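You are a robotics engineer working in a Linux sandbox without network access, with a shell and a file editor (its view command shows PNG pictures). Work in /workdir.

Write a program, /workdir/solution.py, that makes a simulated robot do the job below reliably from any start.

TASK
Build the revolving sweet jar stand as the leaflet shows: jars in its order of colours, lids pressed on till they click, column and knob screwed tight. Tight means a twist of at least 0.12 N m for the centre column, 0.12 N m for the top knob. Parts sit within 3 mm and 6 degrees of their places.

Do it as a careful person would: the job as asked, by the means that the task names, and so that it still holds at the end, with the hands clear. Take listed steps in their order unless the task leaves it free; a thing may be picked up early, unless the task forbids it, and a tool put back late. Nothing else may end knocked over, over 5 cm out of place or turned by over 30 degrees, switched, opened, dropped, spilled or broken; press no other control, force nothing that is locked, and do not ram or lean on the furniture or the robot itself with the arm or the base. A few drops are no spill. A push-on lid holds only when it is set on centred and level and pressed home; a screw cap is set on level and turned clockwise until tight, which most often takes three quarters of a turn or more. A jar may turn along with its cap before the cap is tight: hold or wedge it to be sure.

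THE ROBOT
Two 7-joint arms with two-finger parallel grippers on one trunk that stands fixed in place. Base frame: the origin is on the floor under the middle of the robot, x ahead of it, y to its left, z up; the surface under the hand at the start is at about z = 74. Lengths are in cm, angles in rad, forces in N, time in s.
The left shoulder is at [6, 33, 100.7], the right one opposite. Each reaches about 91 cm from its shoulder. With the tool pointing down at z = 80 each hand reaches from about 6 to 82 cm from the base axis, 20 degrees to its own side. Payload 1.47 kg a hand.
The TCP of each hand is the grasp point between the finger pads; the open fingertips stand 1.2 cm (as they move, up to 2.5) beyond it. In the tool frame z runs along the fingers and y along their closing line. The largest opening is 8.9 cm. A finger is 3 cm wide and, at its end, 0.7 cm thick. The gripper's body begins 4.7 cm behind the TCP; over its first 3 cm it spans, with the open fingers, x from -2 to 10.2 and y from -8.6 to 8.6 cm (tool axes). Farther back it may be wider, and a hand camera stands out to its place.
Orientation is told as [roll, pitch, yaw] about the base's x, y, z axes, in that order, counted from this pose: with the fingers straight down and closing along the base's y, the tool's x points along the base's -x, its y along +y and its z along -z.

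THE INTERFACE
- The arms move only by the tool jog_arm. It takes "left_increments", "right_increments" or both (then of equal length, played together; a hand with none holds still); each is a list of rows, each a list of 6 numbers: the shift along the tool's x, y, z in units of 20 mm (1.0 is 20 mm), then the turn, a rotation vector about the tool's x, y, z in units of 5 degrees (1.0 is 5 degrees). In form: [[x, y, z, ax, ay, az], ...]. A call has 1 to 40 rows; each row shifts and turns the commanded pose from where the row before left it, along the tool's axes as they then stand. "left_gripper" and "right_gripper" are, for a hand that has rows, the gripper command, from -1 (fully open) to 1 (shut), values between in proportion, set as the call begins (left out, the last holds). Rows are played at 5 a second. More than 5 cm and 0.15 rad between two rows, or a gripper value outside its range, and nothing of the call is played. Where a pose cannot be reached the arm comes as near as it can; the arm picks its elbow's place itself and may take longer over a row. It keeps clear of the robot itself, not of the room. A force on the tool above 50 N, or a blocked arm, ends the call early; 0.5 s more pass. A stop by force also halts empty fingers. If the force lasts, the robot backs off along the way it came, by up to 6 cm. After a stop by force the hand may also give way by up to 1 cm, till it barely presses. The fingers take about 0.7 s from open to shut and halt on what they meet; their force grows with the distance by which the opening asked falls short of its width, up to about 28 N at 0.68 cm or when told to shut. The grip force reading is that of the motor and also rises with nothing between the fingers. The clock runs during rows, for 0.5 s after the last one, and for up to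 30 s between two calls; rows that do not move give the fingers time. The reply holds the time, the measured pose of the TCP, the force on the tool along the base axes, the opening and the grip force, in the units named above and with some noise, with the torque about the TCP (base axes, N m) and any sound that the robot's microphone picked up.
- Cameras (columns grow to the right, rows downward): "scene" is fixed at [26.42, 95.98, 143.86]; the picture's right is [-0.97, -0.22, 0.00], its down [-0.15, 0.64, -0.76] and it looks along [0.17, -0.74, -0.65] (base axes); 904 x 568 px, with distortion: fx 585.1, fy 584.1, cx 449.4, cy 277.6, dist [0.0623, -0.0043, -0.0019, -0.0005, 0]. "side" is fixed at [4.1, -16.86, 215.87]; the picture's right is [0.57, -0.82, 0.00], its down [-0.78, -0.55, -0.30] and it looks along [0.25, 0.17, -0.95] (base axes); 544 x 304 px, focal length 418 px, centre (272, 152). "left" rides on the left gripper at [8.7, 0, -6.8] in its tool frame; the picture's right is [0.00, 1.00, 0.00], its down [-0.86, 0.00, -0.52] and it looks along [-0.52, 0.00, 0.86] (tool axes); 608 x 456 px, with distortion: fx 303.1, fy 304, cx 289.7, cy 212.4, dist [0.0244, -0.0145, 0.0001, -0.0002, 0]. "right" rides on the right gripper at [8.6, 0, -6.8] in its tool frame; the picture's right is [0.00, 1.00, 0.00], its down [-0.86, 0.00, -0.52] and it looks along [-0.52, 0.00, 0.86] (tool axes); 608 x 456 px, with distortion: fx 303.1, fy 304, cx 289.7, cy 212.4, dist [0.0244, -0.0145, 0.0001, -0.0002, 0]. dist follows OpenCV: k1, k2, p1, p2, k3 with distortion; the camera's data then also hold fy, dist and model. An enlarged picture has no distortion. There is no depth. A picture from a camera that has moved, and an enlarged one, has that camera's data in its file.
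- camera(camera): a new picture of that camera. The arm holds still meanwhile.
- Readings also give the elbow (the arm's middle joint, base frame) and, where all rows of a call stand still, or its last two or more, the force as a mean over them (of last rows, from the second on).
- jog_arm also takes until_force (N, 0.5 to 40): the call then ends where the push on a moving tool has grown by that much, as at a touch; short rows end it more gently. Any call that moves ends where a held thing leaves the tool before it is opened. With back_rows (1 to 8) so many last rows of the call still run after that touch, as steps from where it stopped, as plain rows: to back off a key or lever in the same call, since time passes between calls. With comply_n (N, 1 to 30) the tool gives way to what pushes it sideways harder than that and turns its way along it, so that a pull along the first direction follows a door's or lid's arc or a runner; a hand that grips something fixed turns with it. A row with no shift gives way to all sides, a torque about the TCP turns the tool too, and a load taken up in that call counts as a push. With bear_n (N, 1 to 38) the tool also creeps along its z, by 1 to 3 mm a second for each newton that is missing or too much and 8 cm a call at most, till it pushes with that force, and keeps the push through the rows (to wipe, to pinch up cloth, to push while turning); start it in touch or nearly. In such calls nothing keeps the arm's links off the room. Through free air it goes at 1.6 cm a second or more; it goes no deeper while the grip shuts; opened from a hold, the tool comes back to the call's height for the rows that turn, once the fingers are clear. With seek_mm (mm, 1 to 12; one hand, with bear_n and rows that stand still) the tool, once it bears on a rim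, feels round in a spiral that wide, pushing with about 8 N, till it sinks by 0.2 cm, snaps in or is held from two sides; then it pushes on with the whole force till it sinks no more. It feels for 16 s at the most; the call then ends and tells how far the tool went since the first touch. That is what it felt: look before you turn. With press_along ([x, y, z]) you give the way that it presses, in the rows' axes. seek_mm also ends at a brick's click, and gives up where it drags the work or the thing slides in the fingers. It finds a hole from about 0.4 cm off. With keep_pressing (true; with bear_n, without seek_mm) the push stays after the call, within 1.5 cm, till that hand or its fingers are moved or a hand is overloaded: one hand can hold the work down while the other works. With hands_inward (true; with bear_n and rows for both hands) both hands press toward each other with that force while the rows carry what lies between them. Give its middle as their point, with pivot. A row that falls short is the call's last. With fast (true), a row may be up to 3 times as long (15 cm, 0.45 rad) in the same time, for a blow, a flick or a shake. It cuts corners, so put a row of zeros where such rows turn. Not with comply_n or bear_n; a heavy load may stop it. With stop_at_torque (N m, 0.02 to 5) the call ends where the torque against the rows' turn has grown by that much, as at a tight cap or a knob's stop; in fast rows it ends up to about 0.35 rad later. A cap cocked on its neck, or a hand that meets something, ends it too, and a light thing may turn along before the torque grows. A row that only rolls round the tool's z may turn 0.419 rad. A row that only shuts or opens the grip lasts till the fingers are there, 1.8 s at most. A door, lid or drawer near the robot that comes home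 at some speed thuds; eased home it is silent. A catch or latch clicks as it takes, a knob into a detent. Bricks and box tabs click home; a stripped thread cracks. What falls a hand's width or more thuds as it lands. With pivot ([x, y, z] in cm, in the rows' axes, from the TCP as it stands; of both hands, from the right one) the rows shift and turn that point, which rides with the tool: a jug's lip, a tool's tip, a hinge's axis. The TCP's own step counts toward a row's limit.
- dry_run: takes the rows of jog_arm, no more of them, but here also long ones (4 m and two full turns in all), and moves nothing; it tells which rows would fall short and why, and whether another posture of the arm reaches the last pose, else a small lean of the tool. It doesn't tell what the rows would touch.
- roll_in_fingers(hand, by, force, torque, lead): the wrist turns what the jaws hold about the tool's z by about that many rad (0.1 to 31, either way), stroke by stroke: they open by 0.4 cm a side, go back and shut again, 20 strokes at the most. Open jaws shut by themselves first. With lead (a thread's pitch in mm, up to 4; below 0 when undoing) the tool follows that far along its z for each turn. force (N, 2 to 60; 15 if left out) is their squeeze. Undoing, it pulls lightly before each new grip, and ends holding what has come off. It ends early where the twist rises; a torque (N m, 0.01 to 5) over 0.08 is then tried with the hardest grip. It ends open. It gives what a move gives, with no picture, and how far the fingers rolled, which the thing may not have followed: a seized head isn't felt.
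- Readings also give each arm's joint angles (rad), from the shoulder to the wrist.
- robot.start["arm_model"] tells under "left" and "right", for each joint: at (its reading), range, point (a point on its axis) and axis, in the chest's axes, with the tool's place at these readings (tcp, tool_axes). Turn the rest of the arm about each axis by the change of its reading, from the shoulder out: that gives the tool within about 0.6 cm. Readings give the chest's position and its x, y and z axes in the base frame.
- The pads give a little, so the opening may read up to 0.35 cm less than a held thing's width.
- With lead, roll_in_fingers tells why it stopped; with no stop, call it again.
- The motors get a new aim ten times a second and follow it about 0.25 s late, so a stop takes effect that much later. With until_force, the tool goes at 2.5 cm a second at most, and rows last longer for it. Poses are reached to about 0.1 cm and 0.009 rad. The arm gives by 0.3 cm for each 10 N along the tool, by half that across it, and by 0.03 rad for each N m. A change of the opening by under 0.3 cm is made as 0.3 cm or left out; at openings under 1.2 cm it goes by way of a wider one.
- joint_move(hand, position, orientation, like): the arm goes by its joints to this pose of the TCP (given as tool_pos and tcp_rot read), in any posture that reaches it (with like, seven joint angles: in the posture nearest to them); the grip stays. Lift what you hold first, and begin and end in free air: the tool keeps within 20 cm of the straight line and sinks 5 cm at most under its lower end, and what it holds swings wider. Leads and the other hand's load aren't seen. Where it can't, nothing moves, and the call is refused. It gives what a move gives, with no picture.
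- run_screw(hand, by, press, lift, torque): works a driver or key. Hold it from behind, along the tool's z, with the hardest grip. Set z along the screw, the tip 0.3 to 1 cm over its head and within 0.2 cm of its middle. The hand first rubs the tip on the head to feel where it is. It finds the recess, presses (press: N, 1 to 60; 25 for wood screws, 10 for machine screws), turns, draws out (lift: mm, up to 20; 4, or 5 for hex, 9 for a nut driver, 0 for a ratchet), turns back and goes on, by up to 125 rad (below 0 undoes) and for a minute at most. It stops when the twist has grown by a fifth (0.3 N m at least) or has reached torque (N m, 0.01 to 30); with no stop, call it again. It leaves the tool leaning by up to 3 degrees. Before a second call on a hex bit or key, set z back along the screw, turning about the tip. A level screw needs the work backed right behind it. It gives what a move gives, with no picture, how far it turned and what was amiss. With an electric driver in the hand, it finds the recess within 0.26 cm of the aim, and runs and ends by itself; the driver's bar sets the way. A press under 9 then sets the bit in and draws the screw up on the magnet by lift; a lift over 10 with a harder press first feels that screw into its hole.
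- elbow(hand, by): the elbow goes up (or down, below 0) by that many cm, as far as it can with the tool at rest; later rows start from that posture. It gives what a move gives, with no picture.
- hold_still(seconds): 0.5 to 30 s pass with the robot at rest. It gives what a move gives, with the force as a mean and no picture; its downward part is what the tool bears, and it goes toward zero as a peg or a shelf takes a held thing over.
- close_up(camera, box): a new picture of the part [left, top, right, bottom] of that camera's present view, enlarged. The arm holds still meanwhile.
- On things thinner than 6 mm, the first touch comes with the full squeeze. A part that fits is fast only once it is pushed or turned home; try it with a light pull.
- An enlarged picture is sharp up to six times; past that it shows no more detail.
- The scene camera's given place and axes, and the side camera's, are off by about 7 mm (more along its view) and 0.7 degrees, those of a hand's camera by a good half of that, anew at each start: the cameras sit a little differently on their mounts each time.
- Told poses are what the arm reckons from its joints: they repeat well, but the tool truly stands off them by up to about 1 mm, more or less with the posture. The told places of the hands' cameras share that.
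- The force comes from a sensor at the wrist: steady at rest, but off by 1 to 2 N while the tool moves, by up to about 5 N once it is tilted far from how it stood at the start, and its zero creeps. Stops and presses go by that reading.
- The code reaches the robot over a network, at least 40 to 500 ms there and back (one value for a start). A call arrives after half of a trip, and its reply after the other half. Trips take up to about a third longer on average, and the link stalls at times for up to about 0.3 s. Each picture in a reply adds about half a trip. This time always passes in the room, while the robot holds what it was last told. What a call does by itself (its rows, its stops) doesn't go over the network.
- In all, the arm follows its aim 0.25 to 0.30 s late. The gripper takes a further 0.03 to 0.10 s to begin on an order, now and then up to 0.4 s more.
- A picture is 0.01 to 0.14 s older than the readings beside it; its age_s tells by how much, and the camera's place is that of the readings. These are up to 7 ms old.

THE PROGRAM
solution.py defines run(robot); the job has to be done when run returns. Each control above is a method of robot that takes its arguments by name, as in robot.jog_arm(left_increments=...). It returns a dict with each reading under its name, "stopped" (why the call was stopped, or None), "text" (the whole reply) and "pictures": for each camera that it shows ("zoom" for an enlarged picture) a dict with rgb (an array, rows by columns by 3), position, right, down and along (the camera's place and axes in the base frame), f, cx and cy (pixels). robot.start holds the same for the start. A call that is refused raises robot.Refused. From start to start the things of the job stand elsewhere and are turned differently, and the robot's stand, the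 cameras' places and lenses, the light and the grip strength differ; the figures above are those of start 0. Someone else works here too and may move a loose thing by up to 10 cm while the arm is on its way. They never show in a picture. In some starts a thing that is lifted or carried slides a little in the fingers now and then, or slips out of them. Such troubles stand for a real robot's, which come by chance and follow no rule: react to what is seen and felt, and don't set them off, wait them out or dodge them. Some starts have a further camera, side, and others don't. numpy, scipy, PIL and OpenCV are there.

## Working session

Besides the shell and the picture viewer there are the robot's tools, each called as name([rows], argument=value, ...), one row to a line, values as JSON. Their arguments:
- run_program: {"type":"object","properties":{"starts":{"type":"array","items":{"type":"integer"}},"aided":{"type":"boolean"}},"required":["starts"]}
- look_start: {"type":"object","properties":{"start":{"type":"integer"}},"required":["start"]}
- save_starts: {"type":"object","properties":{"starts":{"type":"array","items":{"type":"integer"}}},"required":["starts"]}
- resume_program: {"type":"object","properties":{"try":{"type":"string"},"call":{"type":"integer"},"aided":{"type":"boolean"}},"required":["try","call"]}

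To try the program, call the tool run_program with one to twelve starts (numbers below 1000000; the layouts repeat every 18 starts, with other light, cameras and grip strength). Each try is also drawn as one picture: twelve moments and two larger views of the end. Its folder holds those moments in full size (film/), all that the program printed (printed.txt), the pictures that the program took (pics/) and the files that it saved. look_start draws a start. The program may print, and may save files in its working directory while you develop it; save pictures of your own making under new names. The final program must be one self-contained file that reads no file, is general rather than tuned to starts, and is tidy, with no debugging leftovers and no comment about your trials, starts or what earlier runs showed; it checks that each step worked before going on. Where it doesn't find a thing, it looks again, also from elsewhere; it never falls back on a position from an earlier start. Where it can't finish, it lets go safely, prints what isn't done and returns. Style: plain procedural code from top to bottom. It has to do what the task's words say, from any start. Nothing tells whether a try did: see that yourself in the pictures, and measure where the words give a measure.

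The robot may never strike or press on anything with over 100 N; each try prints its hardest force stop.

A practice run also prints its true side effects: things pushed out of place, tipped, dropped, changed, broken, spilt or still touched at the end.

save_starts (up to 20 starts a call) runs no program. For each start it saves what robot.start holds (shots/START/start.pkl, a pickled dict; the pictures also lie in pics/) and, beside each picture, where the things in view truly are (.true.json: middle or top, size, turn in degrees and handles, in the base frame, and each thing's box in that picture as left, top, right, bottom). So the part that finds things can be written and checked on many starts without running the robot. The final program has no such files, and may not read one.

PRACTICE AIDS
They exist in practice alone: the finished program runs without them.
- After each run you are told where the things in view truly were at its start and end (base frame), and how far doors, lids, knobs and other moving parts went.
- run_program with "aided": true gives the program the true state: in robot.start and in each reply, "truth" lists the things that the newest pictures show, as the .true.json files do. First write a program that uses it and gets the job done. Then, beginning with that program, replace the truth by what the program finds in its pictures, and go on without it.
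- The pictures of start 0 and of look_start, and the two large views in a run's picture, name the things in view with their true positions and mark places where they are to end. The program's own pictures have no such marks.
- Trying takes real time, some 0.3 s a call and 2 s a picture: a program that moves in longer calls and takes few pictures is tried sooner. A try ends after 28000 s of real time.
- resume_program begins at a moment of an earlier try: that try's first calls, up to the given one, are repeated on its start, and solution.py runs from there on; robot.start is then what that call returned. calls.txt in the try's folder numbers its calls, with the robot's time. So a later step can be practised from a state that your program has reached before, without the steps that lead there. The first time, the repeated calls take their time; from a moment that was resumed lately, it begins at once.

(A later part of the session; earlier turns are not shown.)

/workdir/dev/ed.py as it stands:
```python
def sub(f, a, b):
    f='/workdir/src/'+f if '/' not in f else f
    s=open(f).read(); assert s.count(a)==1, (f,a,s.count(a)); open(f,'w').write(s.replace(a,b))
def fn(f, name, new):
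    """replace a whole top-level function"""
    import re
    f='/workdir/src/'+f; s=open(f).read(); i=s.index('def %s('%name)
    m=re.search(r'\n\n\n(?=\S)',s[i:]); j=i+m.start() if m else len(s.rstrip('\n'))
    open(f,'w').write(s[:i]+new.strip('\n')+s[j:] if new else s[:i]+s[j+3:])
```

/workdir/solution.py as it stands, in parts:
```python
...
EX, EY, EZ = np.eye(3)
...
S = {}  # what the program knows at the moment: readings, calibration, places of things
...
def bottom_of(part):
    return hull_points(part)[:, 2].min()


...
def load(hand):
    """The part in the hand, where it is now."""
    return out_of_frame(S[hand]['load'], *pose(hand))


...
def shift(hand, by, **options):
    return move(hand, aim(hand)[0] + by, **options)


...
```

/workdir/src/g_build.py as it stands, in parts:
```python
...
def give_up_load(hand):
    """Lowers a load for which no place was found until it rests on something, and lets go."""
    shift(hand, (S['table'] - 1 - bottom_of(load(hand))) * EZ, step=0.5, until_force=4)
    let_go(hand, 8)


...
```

```bash
cd /workdir && python3 - <<'E'
exec(open('dev/ed.py').read())
sub('g_build.py','''    shift(hand, (S['table'] - 1 - bottom_of(load(hand))) * EZ, step=0.5, until_force=4)
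''','''    drop, S[hand]['load'] = bottom_of(load(hand)) - S['table'] + 1, None
    shift(hand, -drop * EZ, step=0.5, until_force=4)
''')
E
awk 'length>120{print FILENAME":"FNR": "length}' src/*.py; OMP_NUM_THREADS=1 python3 dev/t_over.py 032 3 7 | head -5 | cut -c1-100; rm -rf src_v6; cp -r src src_v6; cat src/*.py > solution.py; python3 -c "import solution"
```

```text
3 49 lid 1 2 was True now True 2s [ 5.5 27.3  0.3  1.5] 0.89 109 ?
3 83 green jar 2 was True now True 5s [-3.1 27.4  0.3  0. ] 0.66 148 [-0.25  0.07 -0.08]
3 123 yellow jar 4 was False now True 7s [ 3.5 28.3  3.1 90. ] 0.52 97 [-0.01  0.13  0.02]
7 55 bearing 1 3 was True now True 2s [-6.3 -4.6  0.5  7.7] 0.76 58 [-0.06  0.06  0.08]
7 70 bearing 1 3 was True now True 2s [-6.3 -4.6  0.5  8.2] 0.75 58 [-0.05  0.02  0.1 ]Traceback (most recent call last):
  File "/workdir/dev/t_over.py", line 26, in <module>
    print(s,c,name,len(V),'was',m[3],'now',r,'%.0fs'%(time.time()-t),*(['%s %.2f %.0f %s'%(np.r_[p['o']-S['things']['foot']['o'],np.degrees(tilt_of(p))].round(1),p['score'],p['hits'],err(p,T))] if r else []),flush=True)
    ~~~~~^^^^^^^^^^^^^^^^^^^^^^^^^^^^^^^^^^^^^^^^^^^^^^^^^^^^^^^^^^^^^^^^^^^^^^^^^^^^^^^^^^^^^^^^^^^^^^^^^^^^^^^^^^^^^^^^^^^^^^^^^^^^^^^^^^^^^^^^^^^^^^^^^^^^^^^^^^^^^^^^^^^^^^^^^^^^^^^^^^^^^^^^^^^^^^^^^^^^^^^^^^^^^^^^^^
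BrokenPipeError: [Errno 32] Broken pipe
Exception ignored on flushing sys.stdout:
BrokenPipeError: [Errno 32] Broken pipe
```

run_program(starts=[108,109,110,111,112,113,114,115,116,117,118,119])

```text
start 108: the program ran to its end; ended at 1011 s after 454 calls; force stops 0; side effects: none; picture: runs/034_start108/film.png
truly, at the start (base frame, cm): jar stand foot middle [46.5, 16.5, 77.8], turned -102.0 degrees; thrust bearing middle [66.9, 23.0, 74.5], turned -74.0 degrees; large jar carrier middle [47.5, 39.1, 75.5], turned -96.0 degrees; red sweet jar middle [50.2, 61.9, 77.1], turned 146.0 degrees; yellow sweet jar middle [42.4, -10.6, 77.1], turned -84.0 degrees; green sweet jar middle [41.3, 55.4, 77.1], turned 166.0 degrees; purple sweet jar middle [30.4, -32.6, 77.1], turned 35.0 degrees; thrust bearing middle [44.5, 2.7, 74.5], turned 79.0 degrees; small jar carrier middle [56.5, -10.9, 75.5], turned 96.0 degrees; orange sweet jar middle [30.7, 37.8, 77.1], turned -112.0 degrees; blue sweet jar middle [53.7, -29.5, 77.1], turned -105.0 degrees; white sweet jar middle [30.1, -12.9, 77.1], turned -152.0 degrees; centre column middle [58.3, 21.0, 80.3], turned -90.0 degrees; top knob middle [60.6, 13.3, 75.3], turned -28.0 degrees; jar lid middle [66.2, 32.1, 75.3], turned -67.0 degrees; jar lid middle [32.5, 21.7, 75.3], turned 115.0 degrees
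truly, at the end (base frame, cm): jar stand foot middle [46.5, 16.5, 77.8], turned -102.0 degrees; thrust bearing middle [46.5, 16.5, 88.5], turned -73.0 degrees; large jar carrier middle [46.5, 16.6, 78.9], turned -115.0 degrees; red sweet jar middle [52.3, 18.6, 80.9], turned -164.0 degrees; yellow sweet jar middle [44.3, 22.3, 80.9], turned -14.0 degrees; green sweet jar middle [40.6, 14.4, 80.9], turned 36.0 degrees; purple sweet jar middle [48.5, 10.7, 80.9], turned -6.0 degrees; thrust bearing middle [46.5, 16.5, 76.9], turned 108.0 degrees; small jar carrier middle [46.5, 16.6, 90.5], turned 99.0 degrees; orange sweet jar middle [51.7, 17.4, 92.5], turned -100.0 degrees; blue sweet jar middle [43.2, 20.7, 92.5], turned -162.0 degrees; white sweet jar middle [44.7, 11.6, 92.5], turned 108.0 degrees; centre column middle [46.5, 16.5, 86.9], turned -89.0 degrees; top knob middle [46.5, 16.5, 93.9], turned 125.0 degrees; jar lid middle [40.6, 14.4, 84.5], turned -75.0 degrees; jar lid middle [52.3, 18.6, 84.5], turned -32.0 degrees
The stand is built.

start 109: the program ran to its end; ended at 1129 s after 568 calls; force stops 0; side effects: none; picture: runs/034_start109/film.png
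truly, at the start (base frame, cm): jar stand foot middle [40.1, 21.6, 77.8], turned -93.0 degrees; thrust bearing middle [64.7, 35.5, 74.5], turned 47.0 degrees; large jar carrier middle [43.8, 46.4, 75.5], turned -89.0 degrees; red sweet jar middle [26.0, 75.2, 77.1], turned 38.0 degrees; yellow sweet jar middle [28.0, -5.1, 77.1], turned -88.0 degrees; green sweet jar middle [28.1, 49.2, 77.1], turned -69.0 degrees; purple sweet jar middle [44.7, -17.0, 77.1], turned 156.0 degrees; thrust bearing middle [55.7, -13.3, 74.5], turned 59.0 degrees; small jar carrier middle [46.2, -0.5, 75.5], turned -86.0 degrees; orange sweet jar middle [36.8, 61.8, 77.1], turned -47.0 degrees; blue sweet jar middle [31.1, -21.4, 77.1], turned -91.0 degrees; white sweet jar middle [45.0, -27.0, 77.1], turned 75.0 degrees; centre column middle [55.1, 21.0, 75.6], turned 74.0 degrees; top knob middle [61.4, -5.5, 75.3], turned 26.0 degrees; jar lid middle [65.1, 63.3, 75.3], turned 121.0 degrees; jar lid middle [26.4, 39.6, 75.3], turned 20.0 degrees
truly, at the end (base frame, cm): jar stand foot middle [40.1, 21.6, 77.8], turned -93.0 degrees; thrust bearing middle [40.1, 21.6, 76.9], turned 47.0 degrees; large jar carrier middle [40.1, 21.7, 78.9], turned -99.0 degrees; red sweet jar middle [45.0, 25.3, 80.9], turned 46.0 degrees; yellow sweet jar middle [36.6, 26.6, 80.9], turned 1.0 degrees; green sweet jar middle [35.2, 18.0, 80.9], turned 149.0 degrees; purple sweet jar middle [43.8, 16.7, 80.9], turned 119.0 degrees; thrust bearing middle [40.1, 21.6, 88.5], turned 57.0 degrees; small jar carrier middle [40.1, 21.7, 90.5], turned -83.0 degrees; orange sweet jar middle [42.2, 26.5, 92.5], turned -17.0 degrees; blue sweet jar middle [35.0, 21.1, 92.5], turned -92.0 degrees; white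 sweet jar middle [43.3, 17.5, 92.5], turned 25.0 degrees; centre column middle [40.1, 21.6, 86.9], turned -104.0 degrees; top knob middle [40.1, 21.6, 93.9], turned -71.0 degrees; jar lid middle [35.0, 21.1, 96.1], turned 123.0 degrees; jar lid middle [35.2, 18.0, 84.5], turned -9.0 degrees
The stand is built.

start 110: the program ran to its end; ended at 1166 s after 584 calls; force stops 0; side effects: none; picture: runs/034_start110/film.png
truly, at the start (base frame, cm): jar stand foot middle [56.0, 21.6, 77.8], turned -91.0 degrees; thrust bearing middle [63.6, 59.1, 74.5], turned 68.0 degrees; large jar carrier middle [60.0, 45.0, 75.5], turned -89.0 degrees; red sweet jar middle [55.3, 62.9, 77.1], turned -13.0 degrees; yellow sweet jar middle [40.8, -2.9, 77.1], turned -91.0 degrees; green sweet jar middle [45.2, 51.2, 77.1], turned -175.0 degrees; purple sweet jar middle [43.3, -20.4, 77.1], turned 42.0 degrees; thrust bearing middle [77.8, 40.1, 74.5], turned 34.0 degrees; small jar carrier middle [65.1, -5.8, 75.5], turned -56.0 degrees; orange sweet jar middle [52.8, 76.0, 77.1], turned -64.0 degrees; blue sweet jar middle [44.0, -11.1, 77.1], turned 72.0 degrees; white sweet jar middle [71.3, -26.6, 77.1], turned 142.0 degrees; centre column middle [70.6, 14.6, 75.6], turned -136.0 degrees; top knob middle [48.6, -2.3, 75.3], turned 30.0 degrees; jar lid middle [43.2, 64.5, 75.3], turned 27.0 degrees; jar lid middle [41.0, 35.5, 75.3], turned -116.0 degrees
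truly, at the end (base frame, cm): jar stand foot middle [56.0, 21.6, 77.8], turned -91.0 degrees; thrust bearing middle [56.0, 21.5, 88.5], turned 66.0 degrees; large jar carrier middle [56.0, 21.6, 78.9], turned -92.0 degrees; red sweet jar middle [60.6, 25.8, 80.9], turned 58.0 degrees; yellow sweet jar middle [51.9, 26.2, 80.9], turned 33.0 degrees; green sweet jar middle [51.5, 17.6, 80.9], turned 50.0 degrees; purple sweet jar middle [60.1, 17.0, 80.9], turned 148.0 degrees; thrust bearing middle [56.0, 21.6, 76.9], turned 79.0 degrees; small jar carrier middle [56.0, 21.6, 90.5], turned -56.0 degrees; orange sweet jar middle [55.6, 26.8, 92.5], turned -142.0 degrees; blue sweet jar middle [51.7, 18.7, 92.5], turned 101.0 degrees; white sweet jar middle [60.6, 19.4, 92.5], turned 114.0 degrees; centre column middle [56.0, 21.6, 86.9], turned 90.0 degrees; top knob middle [56.0, 21.6, 93.9], turned 120.0 degrees; jar lid middle [51.7, 18.7, 96.1], turned 27.0 degrees; jar lid middle [60.1, 17.0, 84.5], turned -167.0 degrees
Trouble: the column slipped out of the fingers
Trouble: the bearing 2 was not where the fingers went
Trouble: the orange jar slipped out of the fingers
The stand is built.

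start 111: the program ran to its end; ended at 1096 s after 535 calls; force stops 0; side effects: none; picture: runs/034_start111/film.png
truly, at the start (base frame, cm): jar stand foot middle [47.9, 16.9, 77.8], turned -92.0 degrees; thrust bearing middle [71.0, 39.3, 74.5], turned 33.0 degrees; large jar carrier middle [49.2, 40.0, 75.5], turned -90.0 degrees; red sweet jar middle [55.2, 58.2, 77.1], turned 35.0 degrees; yellow sweet jar middle [35.8, -0.6, 77.1], turned -92.0 degrees; green sweet jar middle [43.1, 60.2, 77.1], turned 17.0 degrees; purple sweet jar middle [38.0, -21.2, 77.1], turned 96.0 degrees; thrust bearing middle [66.5, 3.9, 74.5], turned 127.0 degrees; small jar carrier middle [49.6, -0.9, 75.5], turned -88.0 degrees; orange sweet jar middle [34.7, 47.3, 77.1], turned -16.0 degrees; blue sweet jar middle [45.4, -17.6, 77.1], turned -81.0 degrees; white sweet jar middle [47.1, -26.3, 77.1], turned 139.0 degrees; centre column middle [66.8, 29.9, 75.6], turned -149.0 degrees; top knob middle [66.9, 19.0, 75.3], turned -11.0 degrees; jar lid middle [77.6, 48.4, 75.3], turned 106.0 degrees; jar lid middle [34.8, 32.7, 75.3], turned 120.0 degrees
truly, at the end (base frame, cm): jar stand foot middle [47.9, 16.9, 77.8], turned -92.0 degrees; thrust bearing middle [47.9, 17.0, 88.5], turned 23.0 degrees; large jar carrier middle [47.9, 17.0, 78.9], turned -84.0 degrees; red sweet jar middle [51.7, 21.7, 80.9], turned 24.0 degrees; yellow sweet jar middle [43.3, 20.8, 80.9], turned -158.0 degrees; green sweet jar middle [43.9, 12.2, 80.9], turned -108.0 degrees; purple sweet jar middle [52.6, 13.0, 80.9], turned 89.0 degrees; thrust bearing middle [47.9, 16.9, 76.9], turned 129.0 degrees; small jar carrier middle [47.9, 17.0, 90.5], turned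 -81.0 degrees; orange sweet jar middle [49.7, 21.9, 92.5], turned 18.0 degrees; blue sweet jar middle [42.7, 16.3, 92.5], turned -29.0 degrees; white sweet jar middle [51.2, 12.8, 92.5], turned 91.0 degrees; centre column middle [47.9, 16.9, 86.9], turned 61.0 degrees; top knob middle [47.9, 16.9, 93.9], turned -12.0 degrees; jar lid middle [42.7, 16.3, 96.1], turned 77.0 degrees; jar lid middle [52.6, 13.0, 84.5], turned 81.0 degrees
Trouble: the green jar slipped out of the fingers
Trouble: the bearing 2 slipped out of the fingers
The stand is built.

start 112: the program ran to its end; ended at 1134 s after 526 calls; force stops 0; side effects: none; picture: runs/034_start112/film.png
truly, at the start (base frame, cm): jar stand foot middle [41.1, 25.2, 77.8], turned -56.0 degrees; thrust bearing middle [53.1, 64.5, 74.5], turned -168.0 degrees; large jar carrier middle [43.3, 48.5, 75.5], turned -90.0 degrees; red sweet jar middle [46.3, 63.0, 77.1], turned 28.0 degrees; yellow sweet jar middle [23.9, 10.4, 77.1], turned 28.0 degrees; green sweet jar middle [25.4, 59.0, 77.1], turned -87.0 degrees; purple sweet jar middle [27.5, -15.6, 77.1], turned -33.0 degrees; thrust bearing middle [57.2, 13.8, 74.5], turned 39.0 degrees; small jar carrier middle [41.1, 0.5, 75.5], turned -89.0 degrees; orange sweet jar middle [27.4, 50.5, 77.1], turned -94.0 degrees; blue sweet jar middle [62.1, -5.0, 77.1], turned 57.0 degrees; white sweet jar middle [39.7, -22.5, 77.1], turned 99.0 degrees; centre column middle [59.5, 43.5, 75.6], turned -48.0 degrees; top knob middle [25.9, 30.6, 75.3], turned -59.0 degrees; jar lid middle [64.8, 55.6, 75.3], turned 9.0 degrees; jar lid middle [35.5, 67.6, 75.3], turned 94.0 degrees
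truly, at the end (base frame, cm): jar stand foot middle [36.4, 30.3, 77.8], turned -61.0 degrees; thrust bearing middle [36.4, 30.3, 88.5], turned -171.0 degrees; large jar carrier middle [36.3, 30.3, 78.9], turned -86.0 degrees; red sweet jar middle [40.4, 35.0, 80.9], turned 14.0 degrees; yellow sweet jar middle [31.7, 34.3, 80.9], turned 101.0 degrees; green sweet jar middle [32.3, 25.7, 80.9], turned 87.0 degrees; purple sweet jar middle [41.1, 26.3, 80.9], turned -59.0 degrees; thrust bearing middle [36.4, 30.2, 76.9], turned 51.0 degrees; small jar carrier middle [36.3, 30.3, 90.5], turned -90.0 degrees; orange sweet jar middle [39.0, 35.0, 92.5], turned -64.0 degrees; blue sweet jar middle [31.2, 30.4, 92.5], turned -172.0 degrees; white sweet jar middle [39.0, 25.8, 92.5], turned 40.0 degrees; centre column middle [36.4, 30.3, 86.9], turned 101.0 degrees; top knob middle [36.4, 30.3, 93.9], turned -32.0 degrees; jar lid middle [41.1, 26.3, 84.5], turned -10.0 degrees; jar lid middle [32.3, 25.7, 84.5], turned 106.0 degrees
The stand is built.

start 113: the program ran to its end; ended at 1097 s after 532 calls; force stops 0; side effects: none; picture: runs/034_start113/film.png
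truly, at the start (base frame, cm): jar stand foot middle [54.8, 28.7, 77.8], turned -105.0 degrees; thrust bearing middle [71.8, 37.5, 74.5], turned -162.0 degrees; large jar carrier middle [58.3, 48.5, 75.5], turned -90.0 degrees; red sweet jar middle [79.1, 55.0, 77.1], turned 24.0 degrees; yellow sweet jar middle [54.8, -27.5, 77.1], turned 168.0 degrees; green sweet jar middle [49.2, 73.4, 77.1], turned 2.0 degrees; purple sweet jar middle [48.1, 5.6, 77.1], turned 104.0 degrees; thrust bearing middle [67.9, -12.4, 74.5], turned -166.0 degrees; small jar carrier middle [64.3, 1.7, 75.5], turned -108.0 degrees; orange sweet jar middle [40.0, 46.3, 77.1], turned -35.0 degrees; blue sweet jar middle [41.2, -12.6, 77.1], turned 85.0 degrees; white sweet jar middle [45.0, -21.6, 77.1], turned 172.0 degrees; centre column middle [71.3, 23.9, 75.6], turned 108.0 degrees; top knob middle [71.3, 46.8, 75.3], turned -5.0 degrees; jar lid middle [42.2, 68.8, 75.3], turned -166.0 degrees; jar lid middle [37.5, 38.1, 75.3], turned -20.0 degrees
truly, at the end (base frame, cm): jar stand foot middle [54.8, 28.7, 77.8], turned -105.0 degrees; thrust bearing middle [54.8, 28.8, 76.9], turned -161.0 degrees; large jar carrier middle [54.8, 28.8, 78.9], turned -92.0 degrees; red sweet jar middle [59.2, 33.0, 80.9], turned -28.0 degrees; yellow sweet jar middle [50.6, 33.3, 80.9], turned -4.0 degrees; green sweet jar middle [50.3, 24.6, 80.9], turned -100.0 degrees; purple sweet jar middle [58.9, 24.2, 80.9], turned 24.0 degrees; thrust bearing middle [54.9, 28.7, 88.5], turned -176.0 degrees; small jar carrier middle [54.8, 28.8, 90.5], turned -113.0 degrees; orange sweet jar middle [58.9, 32.0, 92.5], turned -3.0 degrees; blue sweet jar middle [50.0, 30.9, 92.5], turned 167.0 degrees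; white sweet jar middle [55.5, 23.5, 92.5], turned 94.0 degrees; centre column middle [54.8, 28.7, 86.9], turned -42.0 degrees; top knob middle [54.8, 28.7, 93.9], turned 39.0 degrees; jar lid middle [50.0, 30.9, 96.1], turned -163.0 degrees; jar lid middle [58.9, 24.2, 84.5], turned 20.0 degrees
Trouble: the knob was not where the fingers went
The stand is built.

start 114: the program ran to its end; ended at 1402 s after 621 calls; force stops 0; side effects: none; picture: runs/034_start114/film.png
truly, at the start (base frame, cm): jar stand foot middle [41.3, 18.5, 77.8], turned 90.0 degrees; thrust bearing middle [45.6, 4.9, 74.5], turned -39.0 degrees; large jar carrier middle [42.4, 37.2, 75.5], turned -91.0 degrees; red sweet jar middle [47.2, 62.0, 77.1], turned 19.0 degrees; yellow sweet jar middle [25.8, -6.5, 77.1], turned -139.0 degrees; green sweet jar middle [35.4, 56.4, 77.1], turned 78.0 degrees; purple sweet jar middle [39.6, -32.9, 77.1], turned -31.0 degrees; thrust bearing middle [53.9, 11.7, 74.5], turned -175.0 degrees; small jar carrier middle [43.9, -11.4, 75.5], turned -2.0 degrees; orange sweet jar middle [26.5, 37.9, 77.1], turned -147.0 degrees; blue sweet jar middle [28.8, -16.2, 77.1], turned -33.0 degrees; white sweet jar middle [53.4, -31.5, 77.1], turned 93.0 degrees; centre column middle [56.9, 21.2, 75.6], turned 169.0 degrees; top knob middle [62.5, 34.1, 75.3], turned -28.0 degrees; jar lid middle [30.5, 66.6, 75.3], turned 178.0 degrees; jar lid middle [27.1, 26.7, 75.3], turned 141.0 degrees
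truly, at the end (base frame, cm): jar stand foot middle [41.3, 18.4, 77.8], turned 90.0 degrees; thrust bearing middle [41.4, 18.4, 88.5], turned -42.0 degrees; large jar carrier middle [41.3, 18.5, 78.9], turned -76.0 degrees; red sweet jar middle [44.5, 23.7, 80.9], turned -16.0 degrees; yellow sweet jar middle [36.1, 21.6, 80.9], turned 98.0 degrees; green sweet jar middle [38.1, 13.4, 80.9], turned -67.0 degrees; purple sweet jar middle [46.6, 15.3, 80.9], turned -77.0 degrees; thrust bearing middle [41.3, 18.5, 76.9], turned -180.0 degrees; small jar carrier middle [41.3, 18.5, 90.5], turned -4.0 degrees; orange sweet jar middle [46.1, 20.7, 92.5], turned -147.0 degrees; blue sweet jar middle [37.1, 21.4, 92.5], turned -52.0 degrees; white sweet jar middle [41.0, 13.2, 92.5], turned 149.0 degrees; centre column middle [41.3, 18.4, 86.9], turned -10.0 degrees; top knob middle [41.3, 18.4, 93.9], turned -94.0 degrees; jar lid middle [41.0, 13.2, 96.1], turned 179.0 degrees; jar lid middle [36.1, 21.6, 84.5], turned 101.0 degrees
Trouble: the small carrier slipped out of the fingers
Trouble: the knob slipped out of the fingers
The stand is built.

start 115: the program ran to its end; ended at 1581 s after 759 calls; force stops 0; side effects: none; picture: runs/034_start115/film.png
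truly, at the start (base frame, cm): jar stand foot middle [41.8, 12.3, 77.8], turned -68.0 degrees; thrust bearing middle [55.1, 31.4, 74.5], turned 101.0 degrees; large jar carrier middle [41.1, 36.1, 75.5], turned -94.0 degrees; red sweet jar middle [35.6, 59.9, 77.1], turned 137.0 degrees; yellow sweet jar middle [24.5, -7.0, 77.1], turned -62.0 degrees; green sweet jar middle [57.8, 44.4, 77.1], turned -173.0 degrees; purple sweet jar middle [26.6, -23.2, 77.1], turned 162.0 degrees; thrust bearing middle [26.1, 9.5, 74.5], turned 103.0 degrees; small jar carrier middle [41.7, -14.8, 75.5], turned 87.0 degrees; orange sweet jar middle [26.0, 41.2, 77.1], turned 1.0 degrees; blue sweet jar middle [56.9, -27.9, 77.1], turned 154.0 degrees; white sweet jar middle [37.4, -30.6, 77.1], turned -60.0 degrees; centre column middle [60.8, 19.8, 75.6], turned 3.0 degrees; top knob middle [58.2, -14.0, 75.3], turned -114.0 degrees; jar lid middle [44.0, 56.0, 75.3], turned -105.0 degrees; jar lid middle [23.3, 26.4, 75.3], turned -101.0 degrees
truly, at the end (base frame, cm): jar stand foot middle [41.2, 15.9, 77.8], turned -62.0 degrees; large jar carrier middle [41.2, 16.0, 78.9], turned -94.0 degrees; red sweet jar middle [45.8, 20.0, 80.9], turned 147.0 degrees; yellow sweet jar middle [37.3, 20.4, 80.9], turned 38.0 degrees; green sweet jar middle [36.6, 11.9, 80.9], turned 17.0 degrees; purple sweet jar middle [45.3, 11.3, 80.9], turned -146.0 degrees; thrust bearing middle [41.3, 15.9, 76.9], turned 100.0 degrees; small jar carrier middle [41.2, 16.0, 90.5], turned 89.0 degrees; orange sweet jar middle [46.4, 15.9, 92.5], turned -21.0 degrees; blue sweet jar middle [38.7, 20.6, 92.5], turned 84.0 degrees; white sweet jar middle [38.5, 11.4, 92.5], turned -35.0 degrees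; top knob middle [41.2, 15.9, 93.9], turned -173.0 degrees; jar lid middle [46.4, 15.9, 96.1], turned -98.0 degrees; jar lid middle [45.3, 11.3, 84.5], turned 99.0 degrees; jar lid middle [36.6, 11.9, 84.5], turned -25.0 degrees; jar lid middle [37.3, 20.5, 84.5], turned 126.0 degrees
Trouble: the lid 1 slipped out of the fingers
Trouble: the lid 1 was not found
Not done: setting on the lid of the white jar, pressing the lid of the white jar

start 116: the program ran to its end; ended at 1019 s after 502 calls; force stops 0; side effects: none; picture: runs/034_start116/film.png
truly, at the start (base frame, cm): jar stand foot middle [45.4, 22.5, 77.8], turned -53.0 degrees; thrust bearing middle [70.4, 14.2, 74.5], turned -55.0 degrees; large jar carrier middle [47.7, 51.9, 75.5], turned -98.0 degrees; red sweet jar middle [31.3, 72.5, 77.1], turned 156.0 degrees; yellow sweet jar middle [33.1, 1.9, 77.1], turned 106.0 degrees; green sweet jar middle [31.3, 58.9, 77.1], turned 157.0 degrees; purple sweet jar middle [62.3, 0.9, 77.1], turned 121.0 degrees; thrust bearing middle [64.2, 15.1, 74.5], turned 48.0 degrees; small jar carrier middle [47.6, -4.7, 75.5], turned 90.0 degrees; orange sweet jar middle [30.3, 48.0, 77.1], turned -107.0 degrees; blue sweet jar middle [34.5, -9.5, 77.1], turned -9.0 degrees; white sweet jar middle [40.3, -19.6, 77.1], turned 169.0 degrees; centre column middle [67.0, 28.4, 75.6], turned 92.0 degrees; top knob middle [61.5, 28.3, 75.3], turned 93.0 degrees; jar lid middle [39.4, 68.7, 75.3], turned 77.0 degrees; jar lid middle [32.6, 38.8, 75.3], turned -83.0 degrees
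truly, at the end (base frame, cm): jar stand foot middle [45.4, 22.4, 77.8], turned -53.0 degrees; thrust bearing middle [45.4, 22.4, 88.5], turned 2.0 degrees; large jar carrier middle [45.3, 22.5, 78.9], turned -97.0 degrees; red sweet jar middle [50.1, 26.4, 80.9], turned 177.0 degrees; yellow sweet jar middle [41.6, 27.4, 80.9], turned 137.0 degrees; green sweet jar middle [40.5, 18.8, 80.9], turned -11.0 degrees; purple sweet jar middle [49.2, 17.7, 80.9], turned 101.0 degrees; thrust bearing middle [45.3, 22.4, 76.9], turned 45.0 degrees; small jar carrier middle [45.4, 22.5, 90.5], turned 87.0 degrees; orange sweet jar middle [50.7, 22.2, 92.5], turned -137.0 degrees; blue sweet jar middle [42.9, 27.2, 92.5], turned -69.0 degrees; white sweet jar middle [42.5, 18.0, 92.5], turned -141.0 degrees; centre column middle [45.4, 22.4, 86.9], turned -95.0 degrees; top knob middle [45.4, 22.4, 93.9], turned 171.0 degrees; jar lid middle [50.7, 22.2, 96.1], turned 78.0 degrees; jar lid middle [49.2, 17.7, 84.5], turned -54.0 degrees
The stand is built.

start 117: the program ran to its end; ended at 1286 s after 528 calls; force stops 0; side effects: none; picture: runs/034_start117/film.png
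truly, at the start (base frame, cm): jar stand foot middle [44.6, 24.7, 77.8], turned -97.0 degrees; thrust bearing middle [60.4, 60.2, 74.5], turned 58.0 degrees; large jar carrier middle [47.0, 53.3, 75.5], turned -93.0 degrees; red sweet jar middle [35.5, 73.2, 77.1], turned -92.0 degrees; yellow sweet jar middle [29.8, 2.7, 77.1], turned -83.0 degrees; green sweet jar middle [30.8, 59.0, 77.1], turned 71.0 degrees; purple sweet jar middle [34.7, -21.6, 77.1], turned -38.0 degrees; thrust bearing middle [66.3, 13.9, 74.5], turned -37.0 degrees; small jar carrier middle [48.3, 1.5, 75.5], turned -90.0 degrees; orange sweet jar middle [28.6, 49.3, 77.1], turned 40.0 degrees; blue sweet jar middle [30.4, -7.3, 77.1], turned -22.0 degrees; white sweet jar middle [48.1, -18.5, 77.1], turned 127.0 degrees; centre column middle [65.6, 8.0, 75.6], turned 51.0 degrees; top knob middle [58.3, 25.1, 75.3], turned -1.0 degrees; jar lid middle [43.9, 70.7, 75.3], turned -160.0 degrees; jar lid middle [35.9, 37.5, 75.3], turned -56.0 degrees
truly, at the end (base frame, cm): jar stand foot middle [48.3, 32.2, 77.8], turned -92.0 degrees; large jar carrier middle [48.3, 32.2, 78.9], turned -93.0 degrees; red sweet jar middle [53.0, 36.4, 80.9], turned -85.0 degrees; yellow sweet jar middle [44.3, 36.9, 80.9], turned -63.0 degrees; green sweet jar middle [43.7, 28.1, 80.9], turned -110.0 degrees; purple sweet jar middle [52.4, 27.6, 80.9], turned 2.0 degrees; thrust bearing middle [48.3, 32.2, 76.9], turned 96.0 degrees; small jar carrier middle [48.3, 32.3, 90.5], turned -89.0 degrees; orange sweet jar middle [50.9, 36.7, 92.5], turned 73.0 degrees; blue sweet jar middle [43.1, 32.1, 92.5], turned -49.0 degrees; white sweet jar middle [51.0, 27.7, 92.5], turned 69.0 degrees; centre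 column middle [48.3, 32.2, 86.9], turned -136.0 degrees; top knob middle [48.3, 32.2, 93.9], turned -3.0 degrees; jar lid middle [50.9, 36.7, 96.1], turned -158.0 degrees; jar lid middle [53.0, 36.4, 84.5], turned -133.0 degrees; jar lid middle [52.4, 27.6, 84.5], turned -147.0 degrees
The stand is built.

start 118: the program ran to its end; ended at 1271 s after 512 calls; force stops 0; side effects: none; picture: runs/034_start118/film.png
truly, at the start (base frame, cm): jar stand foot middle [45.1, 22.6, 77.8], turned -97.0 degrees; thrust bearing middle [65.6, 33.1, 74.5], turned 85.0 degrees; large jar carrier middle [48.2, 42.6, 75.5], turned -89.0 degrees; red sweet jar middle [57.5, 58.4, 77.1], turned 84.0 degrees; yellow sweet jar middle [32.0, -26.6, 77.1], turned -151.0 degrees; green sweet jar middle [31.5, 53.8, 77.1], turned 19.0 degrees; purple sweet jar middle [52.8, -24.6, 77.1], turned 105.0 degrees; thrust bearing middle [28.5, 20.7, 74.5], turned -95.0 degrees; small jar carrier middle [45.5, -7.7, 75.5], turned -88.0 degrees; orange sweet jar middle [30.7, 42.8, 77.1], turned -69.0 degrees; blue sweet jar middle [30.4, -16.4, 77.1], turned -65.0 degrees; white sweet jar middle [59.6, -8.3, 77.1], turned 79.0 degrees; centre column middle [63.6, 42.8, 75.6], turned -47.0 degrees; top knob middle [47.5, 10.5, 75.3], turned 170.0 degrees; jar lid middle [47.4, 65.0, 75.3], turned 94.0 degrees; jar lid middle [31.1, 31.0, 75.3], turned -131.0 degrees
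truly, at the end (base frame, cm): jar stand foot middle [45.1, 22.6, 77.8], turned -97.0 degrees; thrust bearing middle [45.0, 22.7, 88.5], turned 83.0 degrees; large jar carrier middle [45.0, 22.7, 78.9], turned -89.0 degrees; red sweet jar middle [49.2, 27.1, 80.9], turned 105.0 degrees; yellow sweet jar middle [40.7, 26.9, 80.9], turned 72.0 degrees; green sweet jar middle [40.7, 18.3, 80.9], turned -113.0 degrees; purple sweet jar middle [49.6, 18.4, 80.9], turned -131.0 degrees; thrust bearing middle [45.1, 22.7, 76.9], turned -85.0 degrees; small jar carrier middle [45.0, 22.7, 90.5], turned -52.0 degrees; orange sweet jar middle [44.2, 27.9, 92.5], turned 143.0 degrees; blue sweet jar middle [40.8, 19.4, 92.5], turned -36.0 degrees; white sweet jar middle [49.9, 20.7, 92.5], turned -1.0 degrees; centre column middle [45.1, 22.6, 86.9], turned -24.0 degrees; top knob middle [45.1, 22.6, 93.9], turned -12.0 degrees; jar lid middle [44.2, 27.9, 96.1], turned 97.0 degrees; jar lid middle [49.2, 27.1, 84.5], turned 103.0 degrees
Trouble: the orange jar slipped out of the fingers
The stand is built.

start 119: the program ran to its end; ended at 1253 s after 566 calls; force stops 0; side effects: none; picture: runs/034_start119/film.png
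truly, at the start (base frame, cm): jar stand foot middle [53.1, 11.4, 77.8], turned -83.0 degrees; thrust bearing middle [70.2, 62.7, 74.5], turned -161.0 degrees; large jar carrier middle [55.7, 41.7, 75.5], turned -94.0 degrees; red sweet jar middle [48.2, 69.4, 77.1], turned 76.0 degrees; yellow sweet jar middle [40.1, -27.6, 77.1], turned 27.0 degrees; green sweet jar middle [39.9, 51.7, 77.1], turned -171.0 degrees; purple sweet jar middle [76.7, -33.0, 77.1], turned 7.0 degrees; thrust bearing middle [74.6, -9.6, 74.5], turned 3.0 degrees; small jar carrier middle [58.3, -8.5, 75.5], turned -90.0 degrees; orange sweet jar middle [41.1, 37.9, 77.1], turned -83.0 degrees; blue sweet jar middle [44.3, -4.2, 77.1], turned -19.0 degrees; white sweet jar middle [62.4, -36.7, 77.1], turned -29.0 degrees; centre column middle [78.6, 40.0, 75.6], turned 157.0 degrees; top knob middle [70.5, 5.0, 75.3], turned -154.0 degrees; jar lid middle [56.7, 56.1, 75.3], turned -101.0 degrees; jar lid middle [40.4, 27.6, 75.3], turned 178.0 degrees
truly, at the end (base frame, cm): jar stand foot middle [53.1, 11.4, 77.8], turned -84.0 degrees; thrust bearing middle [53.1, 11.4, 88.5], turned -159.0 degrees; large jar carrier middle [53.0, 11.4, 78.9], turned -85.0 degrees; red sweet jar middle [57.0, 16.1, 80.9], turned 35.0 degrees; yellow sweet jar middle [48.4, 15.4, 80.9], turned 132.0 degrees; green sweet jar middle [49.0, 6.9, 80.9], turned 34.0 degrees; purple sweet jar middle [57.8, 7.4, 80.9], turned -143.0 degrees; thrust bearing middle [53.1, 11.4, 76.9], turned -139.0 degrees; small jar carrier middle [53.0, 11.4, 90.5], turned -88.0 degrees; orange sweet jar middle [55.5, 16.1, 92.5], turned -61.0 degrees; blue sweet jar middle [47.8, 11.1, 92.5], turned 71.0 degrees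; white sweet jar middle [55.9, 7.0, 92.5], turned -131.0 degrees; centre column middle [53.1, 11.4, 86.9], turned -83.0 degrees; top knob middle [53.1, 11.4, 93.9], turned -3.0 degrees; jar lid middle [55.5, 16.1, 96.1], turned -97.0 degrees; jar lid middle [49.0, 6.9, 84.5], turned -149.0 degrees
The stand is built.
```

View /workdir/runs/034_start115/film.png

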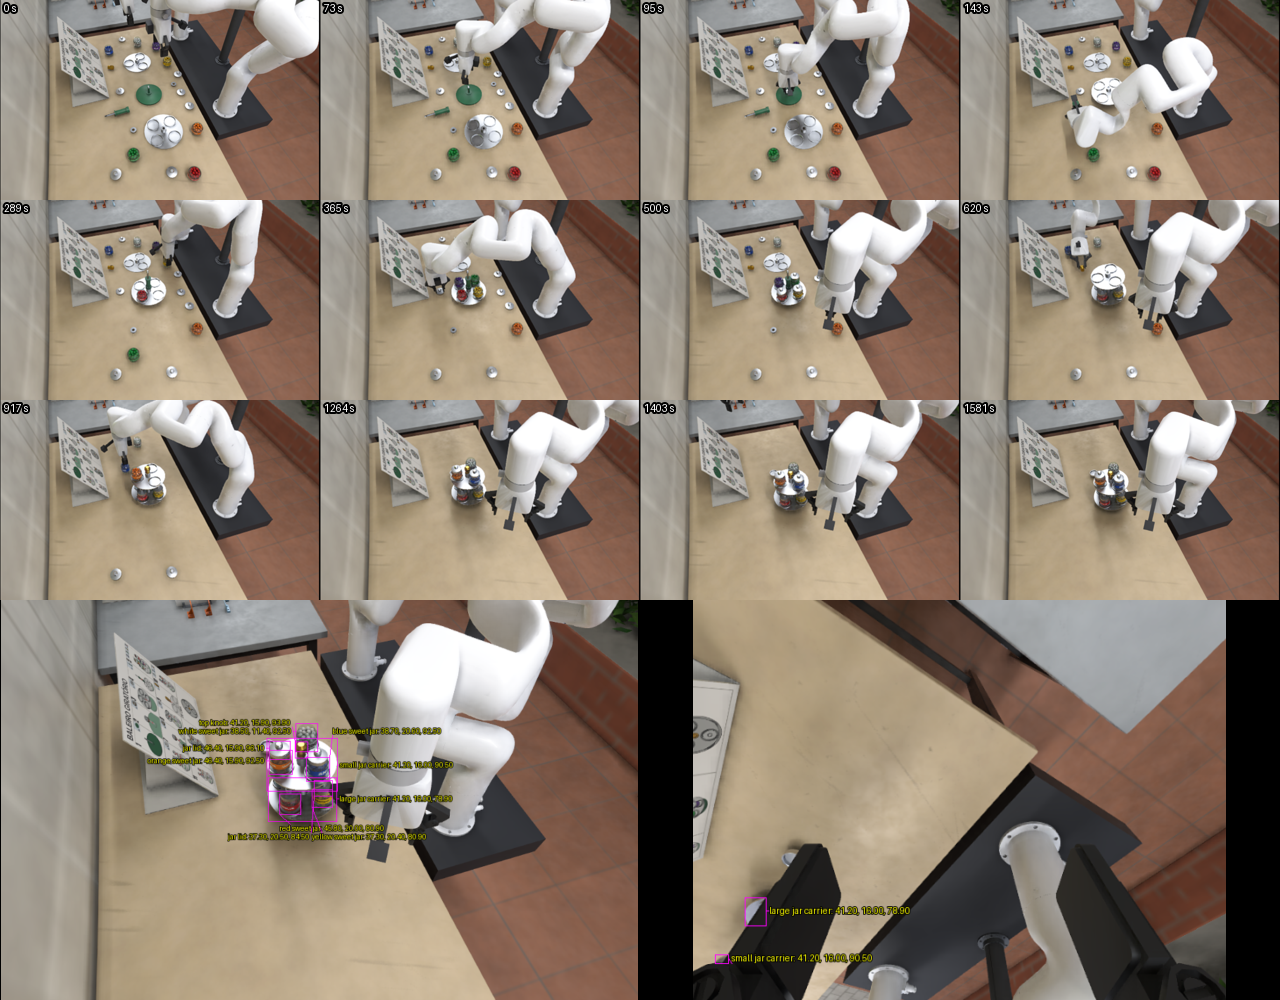

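```bash
cd /workdir; ls runs/034_start115 runs/034_start115/film; ls runs/034_start115/pics | tail -4; sed -n '615,660p' runs/034_start115/calls.txt | cut -c1-150
```

```text
runs/034_start115:
calls.txt
film
film.png
pics
printed.txt
solution.py

runs/034_start115/film:
00_0s.png
01_73s.png
02_95s.png
03_143s.png
04_289s.png
05_365s.png
06_500s.png
07_620s.png
08_917s.png
09_1264s.png
10_1403s.png
11_1581s.png
806_left.json
806_left.png
809_left.json
809_left.png
615 1294.5 s jog_arm
616 1295.8 s jog_arm
617 1296.1 s dry_run
618 1302.5 s jog_arm
619 1302.6 s camera
620 1313.0 s dry_run
621 1316.4 s jog_arm
622 1316.5 s camera
623 1318.1 s dry_run
624 1325.4 s jog_arm
625 1325.4 s close_up
626 1326.2 s dry_run
627 1333.2 s jog_arm
628 1333.3 s camera
629 1335.2 s dry_run
630 1342.5 s jog_arm
631 1342.5 s close_up
632 1343.4 s dry_run
633 1350.4 s jog_arm
634 1350.5 s camera
635 1352.0 s dry_run
636 1358.0 s jog_arm
637 1358.1 s camera
638 1359.2 s dry_run
639 1366.2 s jog_arm
640 1366.3 s dry_run
641 1369.3 s jog_arm
642 1369.4 s camera
643 1370.9 s dry_run
644 1374.3 s jog_arm
645 1374.4 s camera
646 1375.8 s dry_run
647 1380.7 s jog_arm
648 1380.7 s dry_run
649 1384.0 s jog_arm
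650 1384.0 s camera
651 1384.7 s dry_run
652 1388.3 s jog_arm
653 1388.4 s camera
654 1389.3 s dry_run
655 1392.7 s jog_arm
656 1392.8 s camera
657 1395.7 s dry_run
658 1399.7 s jog_arm
659 1399.8 s dry_run
660 1403.4 s jog_arm
```

```bash
cd /workdir && ls && wc -l src/*.py solution.py && cat src/*.py | cmp - solution.py && echo same; ls runs/034_start115 | head; tail -40 runs/034_start115/calls.txt; cat runs/034_start115/printed.txt
```

```text
__pycache__
dev
layouts.txt
pics
runs
shots
solution.py
src
src_v1
src_v2
src_v3
src_v4
src_v5
src_v6
start0
v
   117 src/a_const.py
   163 src/b_geom.py
   295 src/c_vision.py
   208 src/c_vision2.py
   253 src/d_motion.py
   111 src/e_search.py
   279 src/f_handle.py
   387 src/g_build.py
  1813 solution.py
  3626 total
same
calls.txt
film
film.png
pics
printed.txt
solution.py
720 1510.5 s dry_run
721 1514.5 s jog_arm
722 1514.6 s dry_run
723 1518.3 s jog_arm
724 1518.3 s camera
725 1520.2 s dry_run
726 1523.6 s jog_arm
727 1523.7 s camera
728 1525.0 s dry_run
729 1530.2 s jog_arm
730 1530.3 s dry_run
731 1534.3 s jog_arm
732 1534.4 s camera
733 1535.0 s dry_run
734 1538.6 s jog_arm
735 1538.7 s camera
736 1539.6 s dry_run
737 1543.0 s jog_arm
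738 1543.1 s camera
739 1545.0 s dry_run
740 1549.4 s jog_arm
741 1549.5 s dry_run
742 1552.3 s jog_arm
743 1552.4 s camera
744 1553.4 s dry_run
745 1556.9 s jog_arm
746 1557.0 s camera
747 1558.4 s dry_run
748 1563.0 s jog_arm
749 1563.1 s dry_run
750 1566.3 s jog_arm
751 1566.4 s camera
752 1567.2 s dry_run
753 1570.9 s jog_arm
754 1570.9 s camera
755 1571.8 s dry_run
756 1575.2 s jog_arm
757 1575.3 s camera
758 1576.8 s dry_run
759 1580.6 s jog_arm
Trouble: the lid 1 slipped out of the fingers
Trouble: the lid 1 was not found
Not done: setting on the lid of the white jar, pressing the lid of the white jar
```

```bash
cd /workdir && cat src/e_search.py
```

```text
# ---------------------------------------------------------------- knowing where things are

def lookouts(round_number):
    """Places (hand, position, camera's side) from which the hands see the whole table; other ones each round."""
    out, height = (0, 12, -6)[round_number], S['table'] + (34, 29, 31)[round_number]
    for hand, x, y in (('right', 40, -2), ('right', 42, 22), ('left', 38, 38), ('left', 42, 12), ('left', 42, -12)):
        side = (np.pi / 2 if hand == 'left' else -np.pi / 2) * (1, 0.5, 0.1)[round_number]
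        yield hand, (S[hand]['shoulder'] + [x + out, y, 0]) * [1, 1, 0] + height * EZ, side


def view_from(hand, p, side):
    """The wide picture from this place in a list; the list is empty where the hand can't get there."""
    R = tool_axes(side)
    if not travel(hand, into_reach(hand, p, R), R, None if S[hand]['load'] else FULL_GAP):
        return []
    if 'offset' not in S[hand] and not any(calibrate(hand) > 0.45 for _ in range(2)):
        del S[hand]['offset']
        return []
    return [look(hand)]


def survey():
    """Finds all parts, the leaflet, and the stretch of table that the parts lie on."""
    views = []
    for round_number in range(3):
        for lookout in lookouts(round_number):
            views += view_from(*lookout)
        spot_missing(views)
        S['leaflet'] = spot_leaflet(views)
        if len(S['things']) == len(PARTS):
            break
    if len(S['things']) < 3:
        raise DeadEnd('the parts were not found')
    hull = cv2.convexHull(np.array([part['o'][:2] for part in S['things'].values()], np.float32))
    grid = [(x, y) for x in np.arange(10.0, 90, 2) for y in np.arange(-60.0, 100, 2)]
    S['ground'] = np.array([(*spot, cv2.pointPolygonTest(hull, spot, True)) for spot in grid])


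def lose(part):
    S['things'].pop(part['name'], None)
    S['last seen'].setdefault(part['name'], part)


def doubt(part):
    """Forgets a part that is not as it seemed. A place that has misled twice is not believed again."""
    S['mistakes'] = [*S['mistakes'][-9:], part]
    lose(part)


def spot_anew(view):
    """Looks through a picture for the lost parts, and for those near by that it does not show where they were."""
    loose = [part for name, part in S['things'].items() if name not in stand_parts()]
    near = [part for part in loose
            if apart(part['o'], view['C']) < 22 and visible(view, hull_points(part), neighbours(part)).mean() > 0.8]
    gone = {part['name']: part for part in near if fit_resting(view, part, 0.8, neighbours(part))['score'] < 0.25}
    S['things'] = {name: part for name, part in S['things'].items() if name not in gone}
    spot_missing([view])
    S['things'] = gone | S['things']


def seek(name):
    """Looks for a lost part near where it was, then all over the table."""
    places = []
    if name in S['last seen']:
        spot = middle_of(S['last seen'][name])
        hand = 'left' if spot[1] > -8 else 'right'
        for side in bearing_of(spot - S[hand]['shoulder']) + np.array([1.5, -1.5]):
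            places.append((hand, (spot + 4 * heading(side)) * [1, 1, 0] + (S['table'] + 27) * EZ, side))
    for place in places + [lookout for n in range(3) for lookout in lookouts(n)]:
        if name in S['things']:
            break
        for view in view_from(*place):
            spot_anew(view)


def find(name):
    """The part as last seen, or as found anew: on the table, on top of other parts, or under the stand's rim."""
    searches = [seek, seek_aloft, uncover, seek]
    if name in S['last seen'] and over_stand(S['last seen'][name], 1.0):
        searches[:2] = seek_aloft, seek
    for search in searches:
        if name not in S['things']:
            search(name)
    if name not in S['things']:
        raise DeadEnd(f'the {name} was not found')
    return S['things'][name]


def neighbours(part):
    return [other for name, other in S['things'].items() if name != part['name'] and apart(other['o'], part['o']) < 25]


def seen(part):
    """Whether enough of a part's edges were found."""
    return part['score'] > {'column': 0.32, 'knob': 0.32, 'lid': 0.5, 'bearing': 0.45}.get(part['kind'], 0.38)


def inspect(hand, part):
    """A close look at a part on the table. Returns it as it is, or None where it is not there."""
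    view = look(hand, hull_points(part), 2.5)
    found = fit_resting(view, part, 2.0, neighbours(part))
    if part['kind'] in FALLEN and len(postures(part)) > 1 and not aloft(part):
        middles = [guess['o'] + telling_height(part) * guess['R'][:, 2] for guess in (part, found)]
        found = likeliest(view, [found, *[recognise(view, part, middle) for middle in middles]])
    if not seen(found):
        doubt(part)
        return None
    S['things'][part['name']] = found
    return found
```

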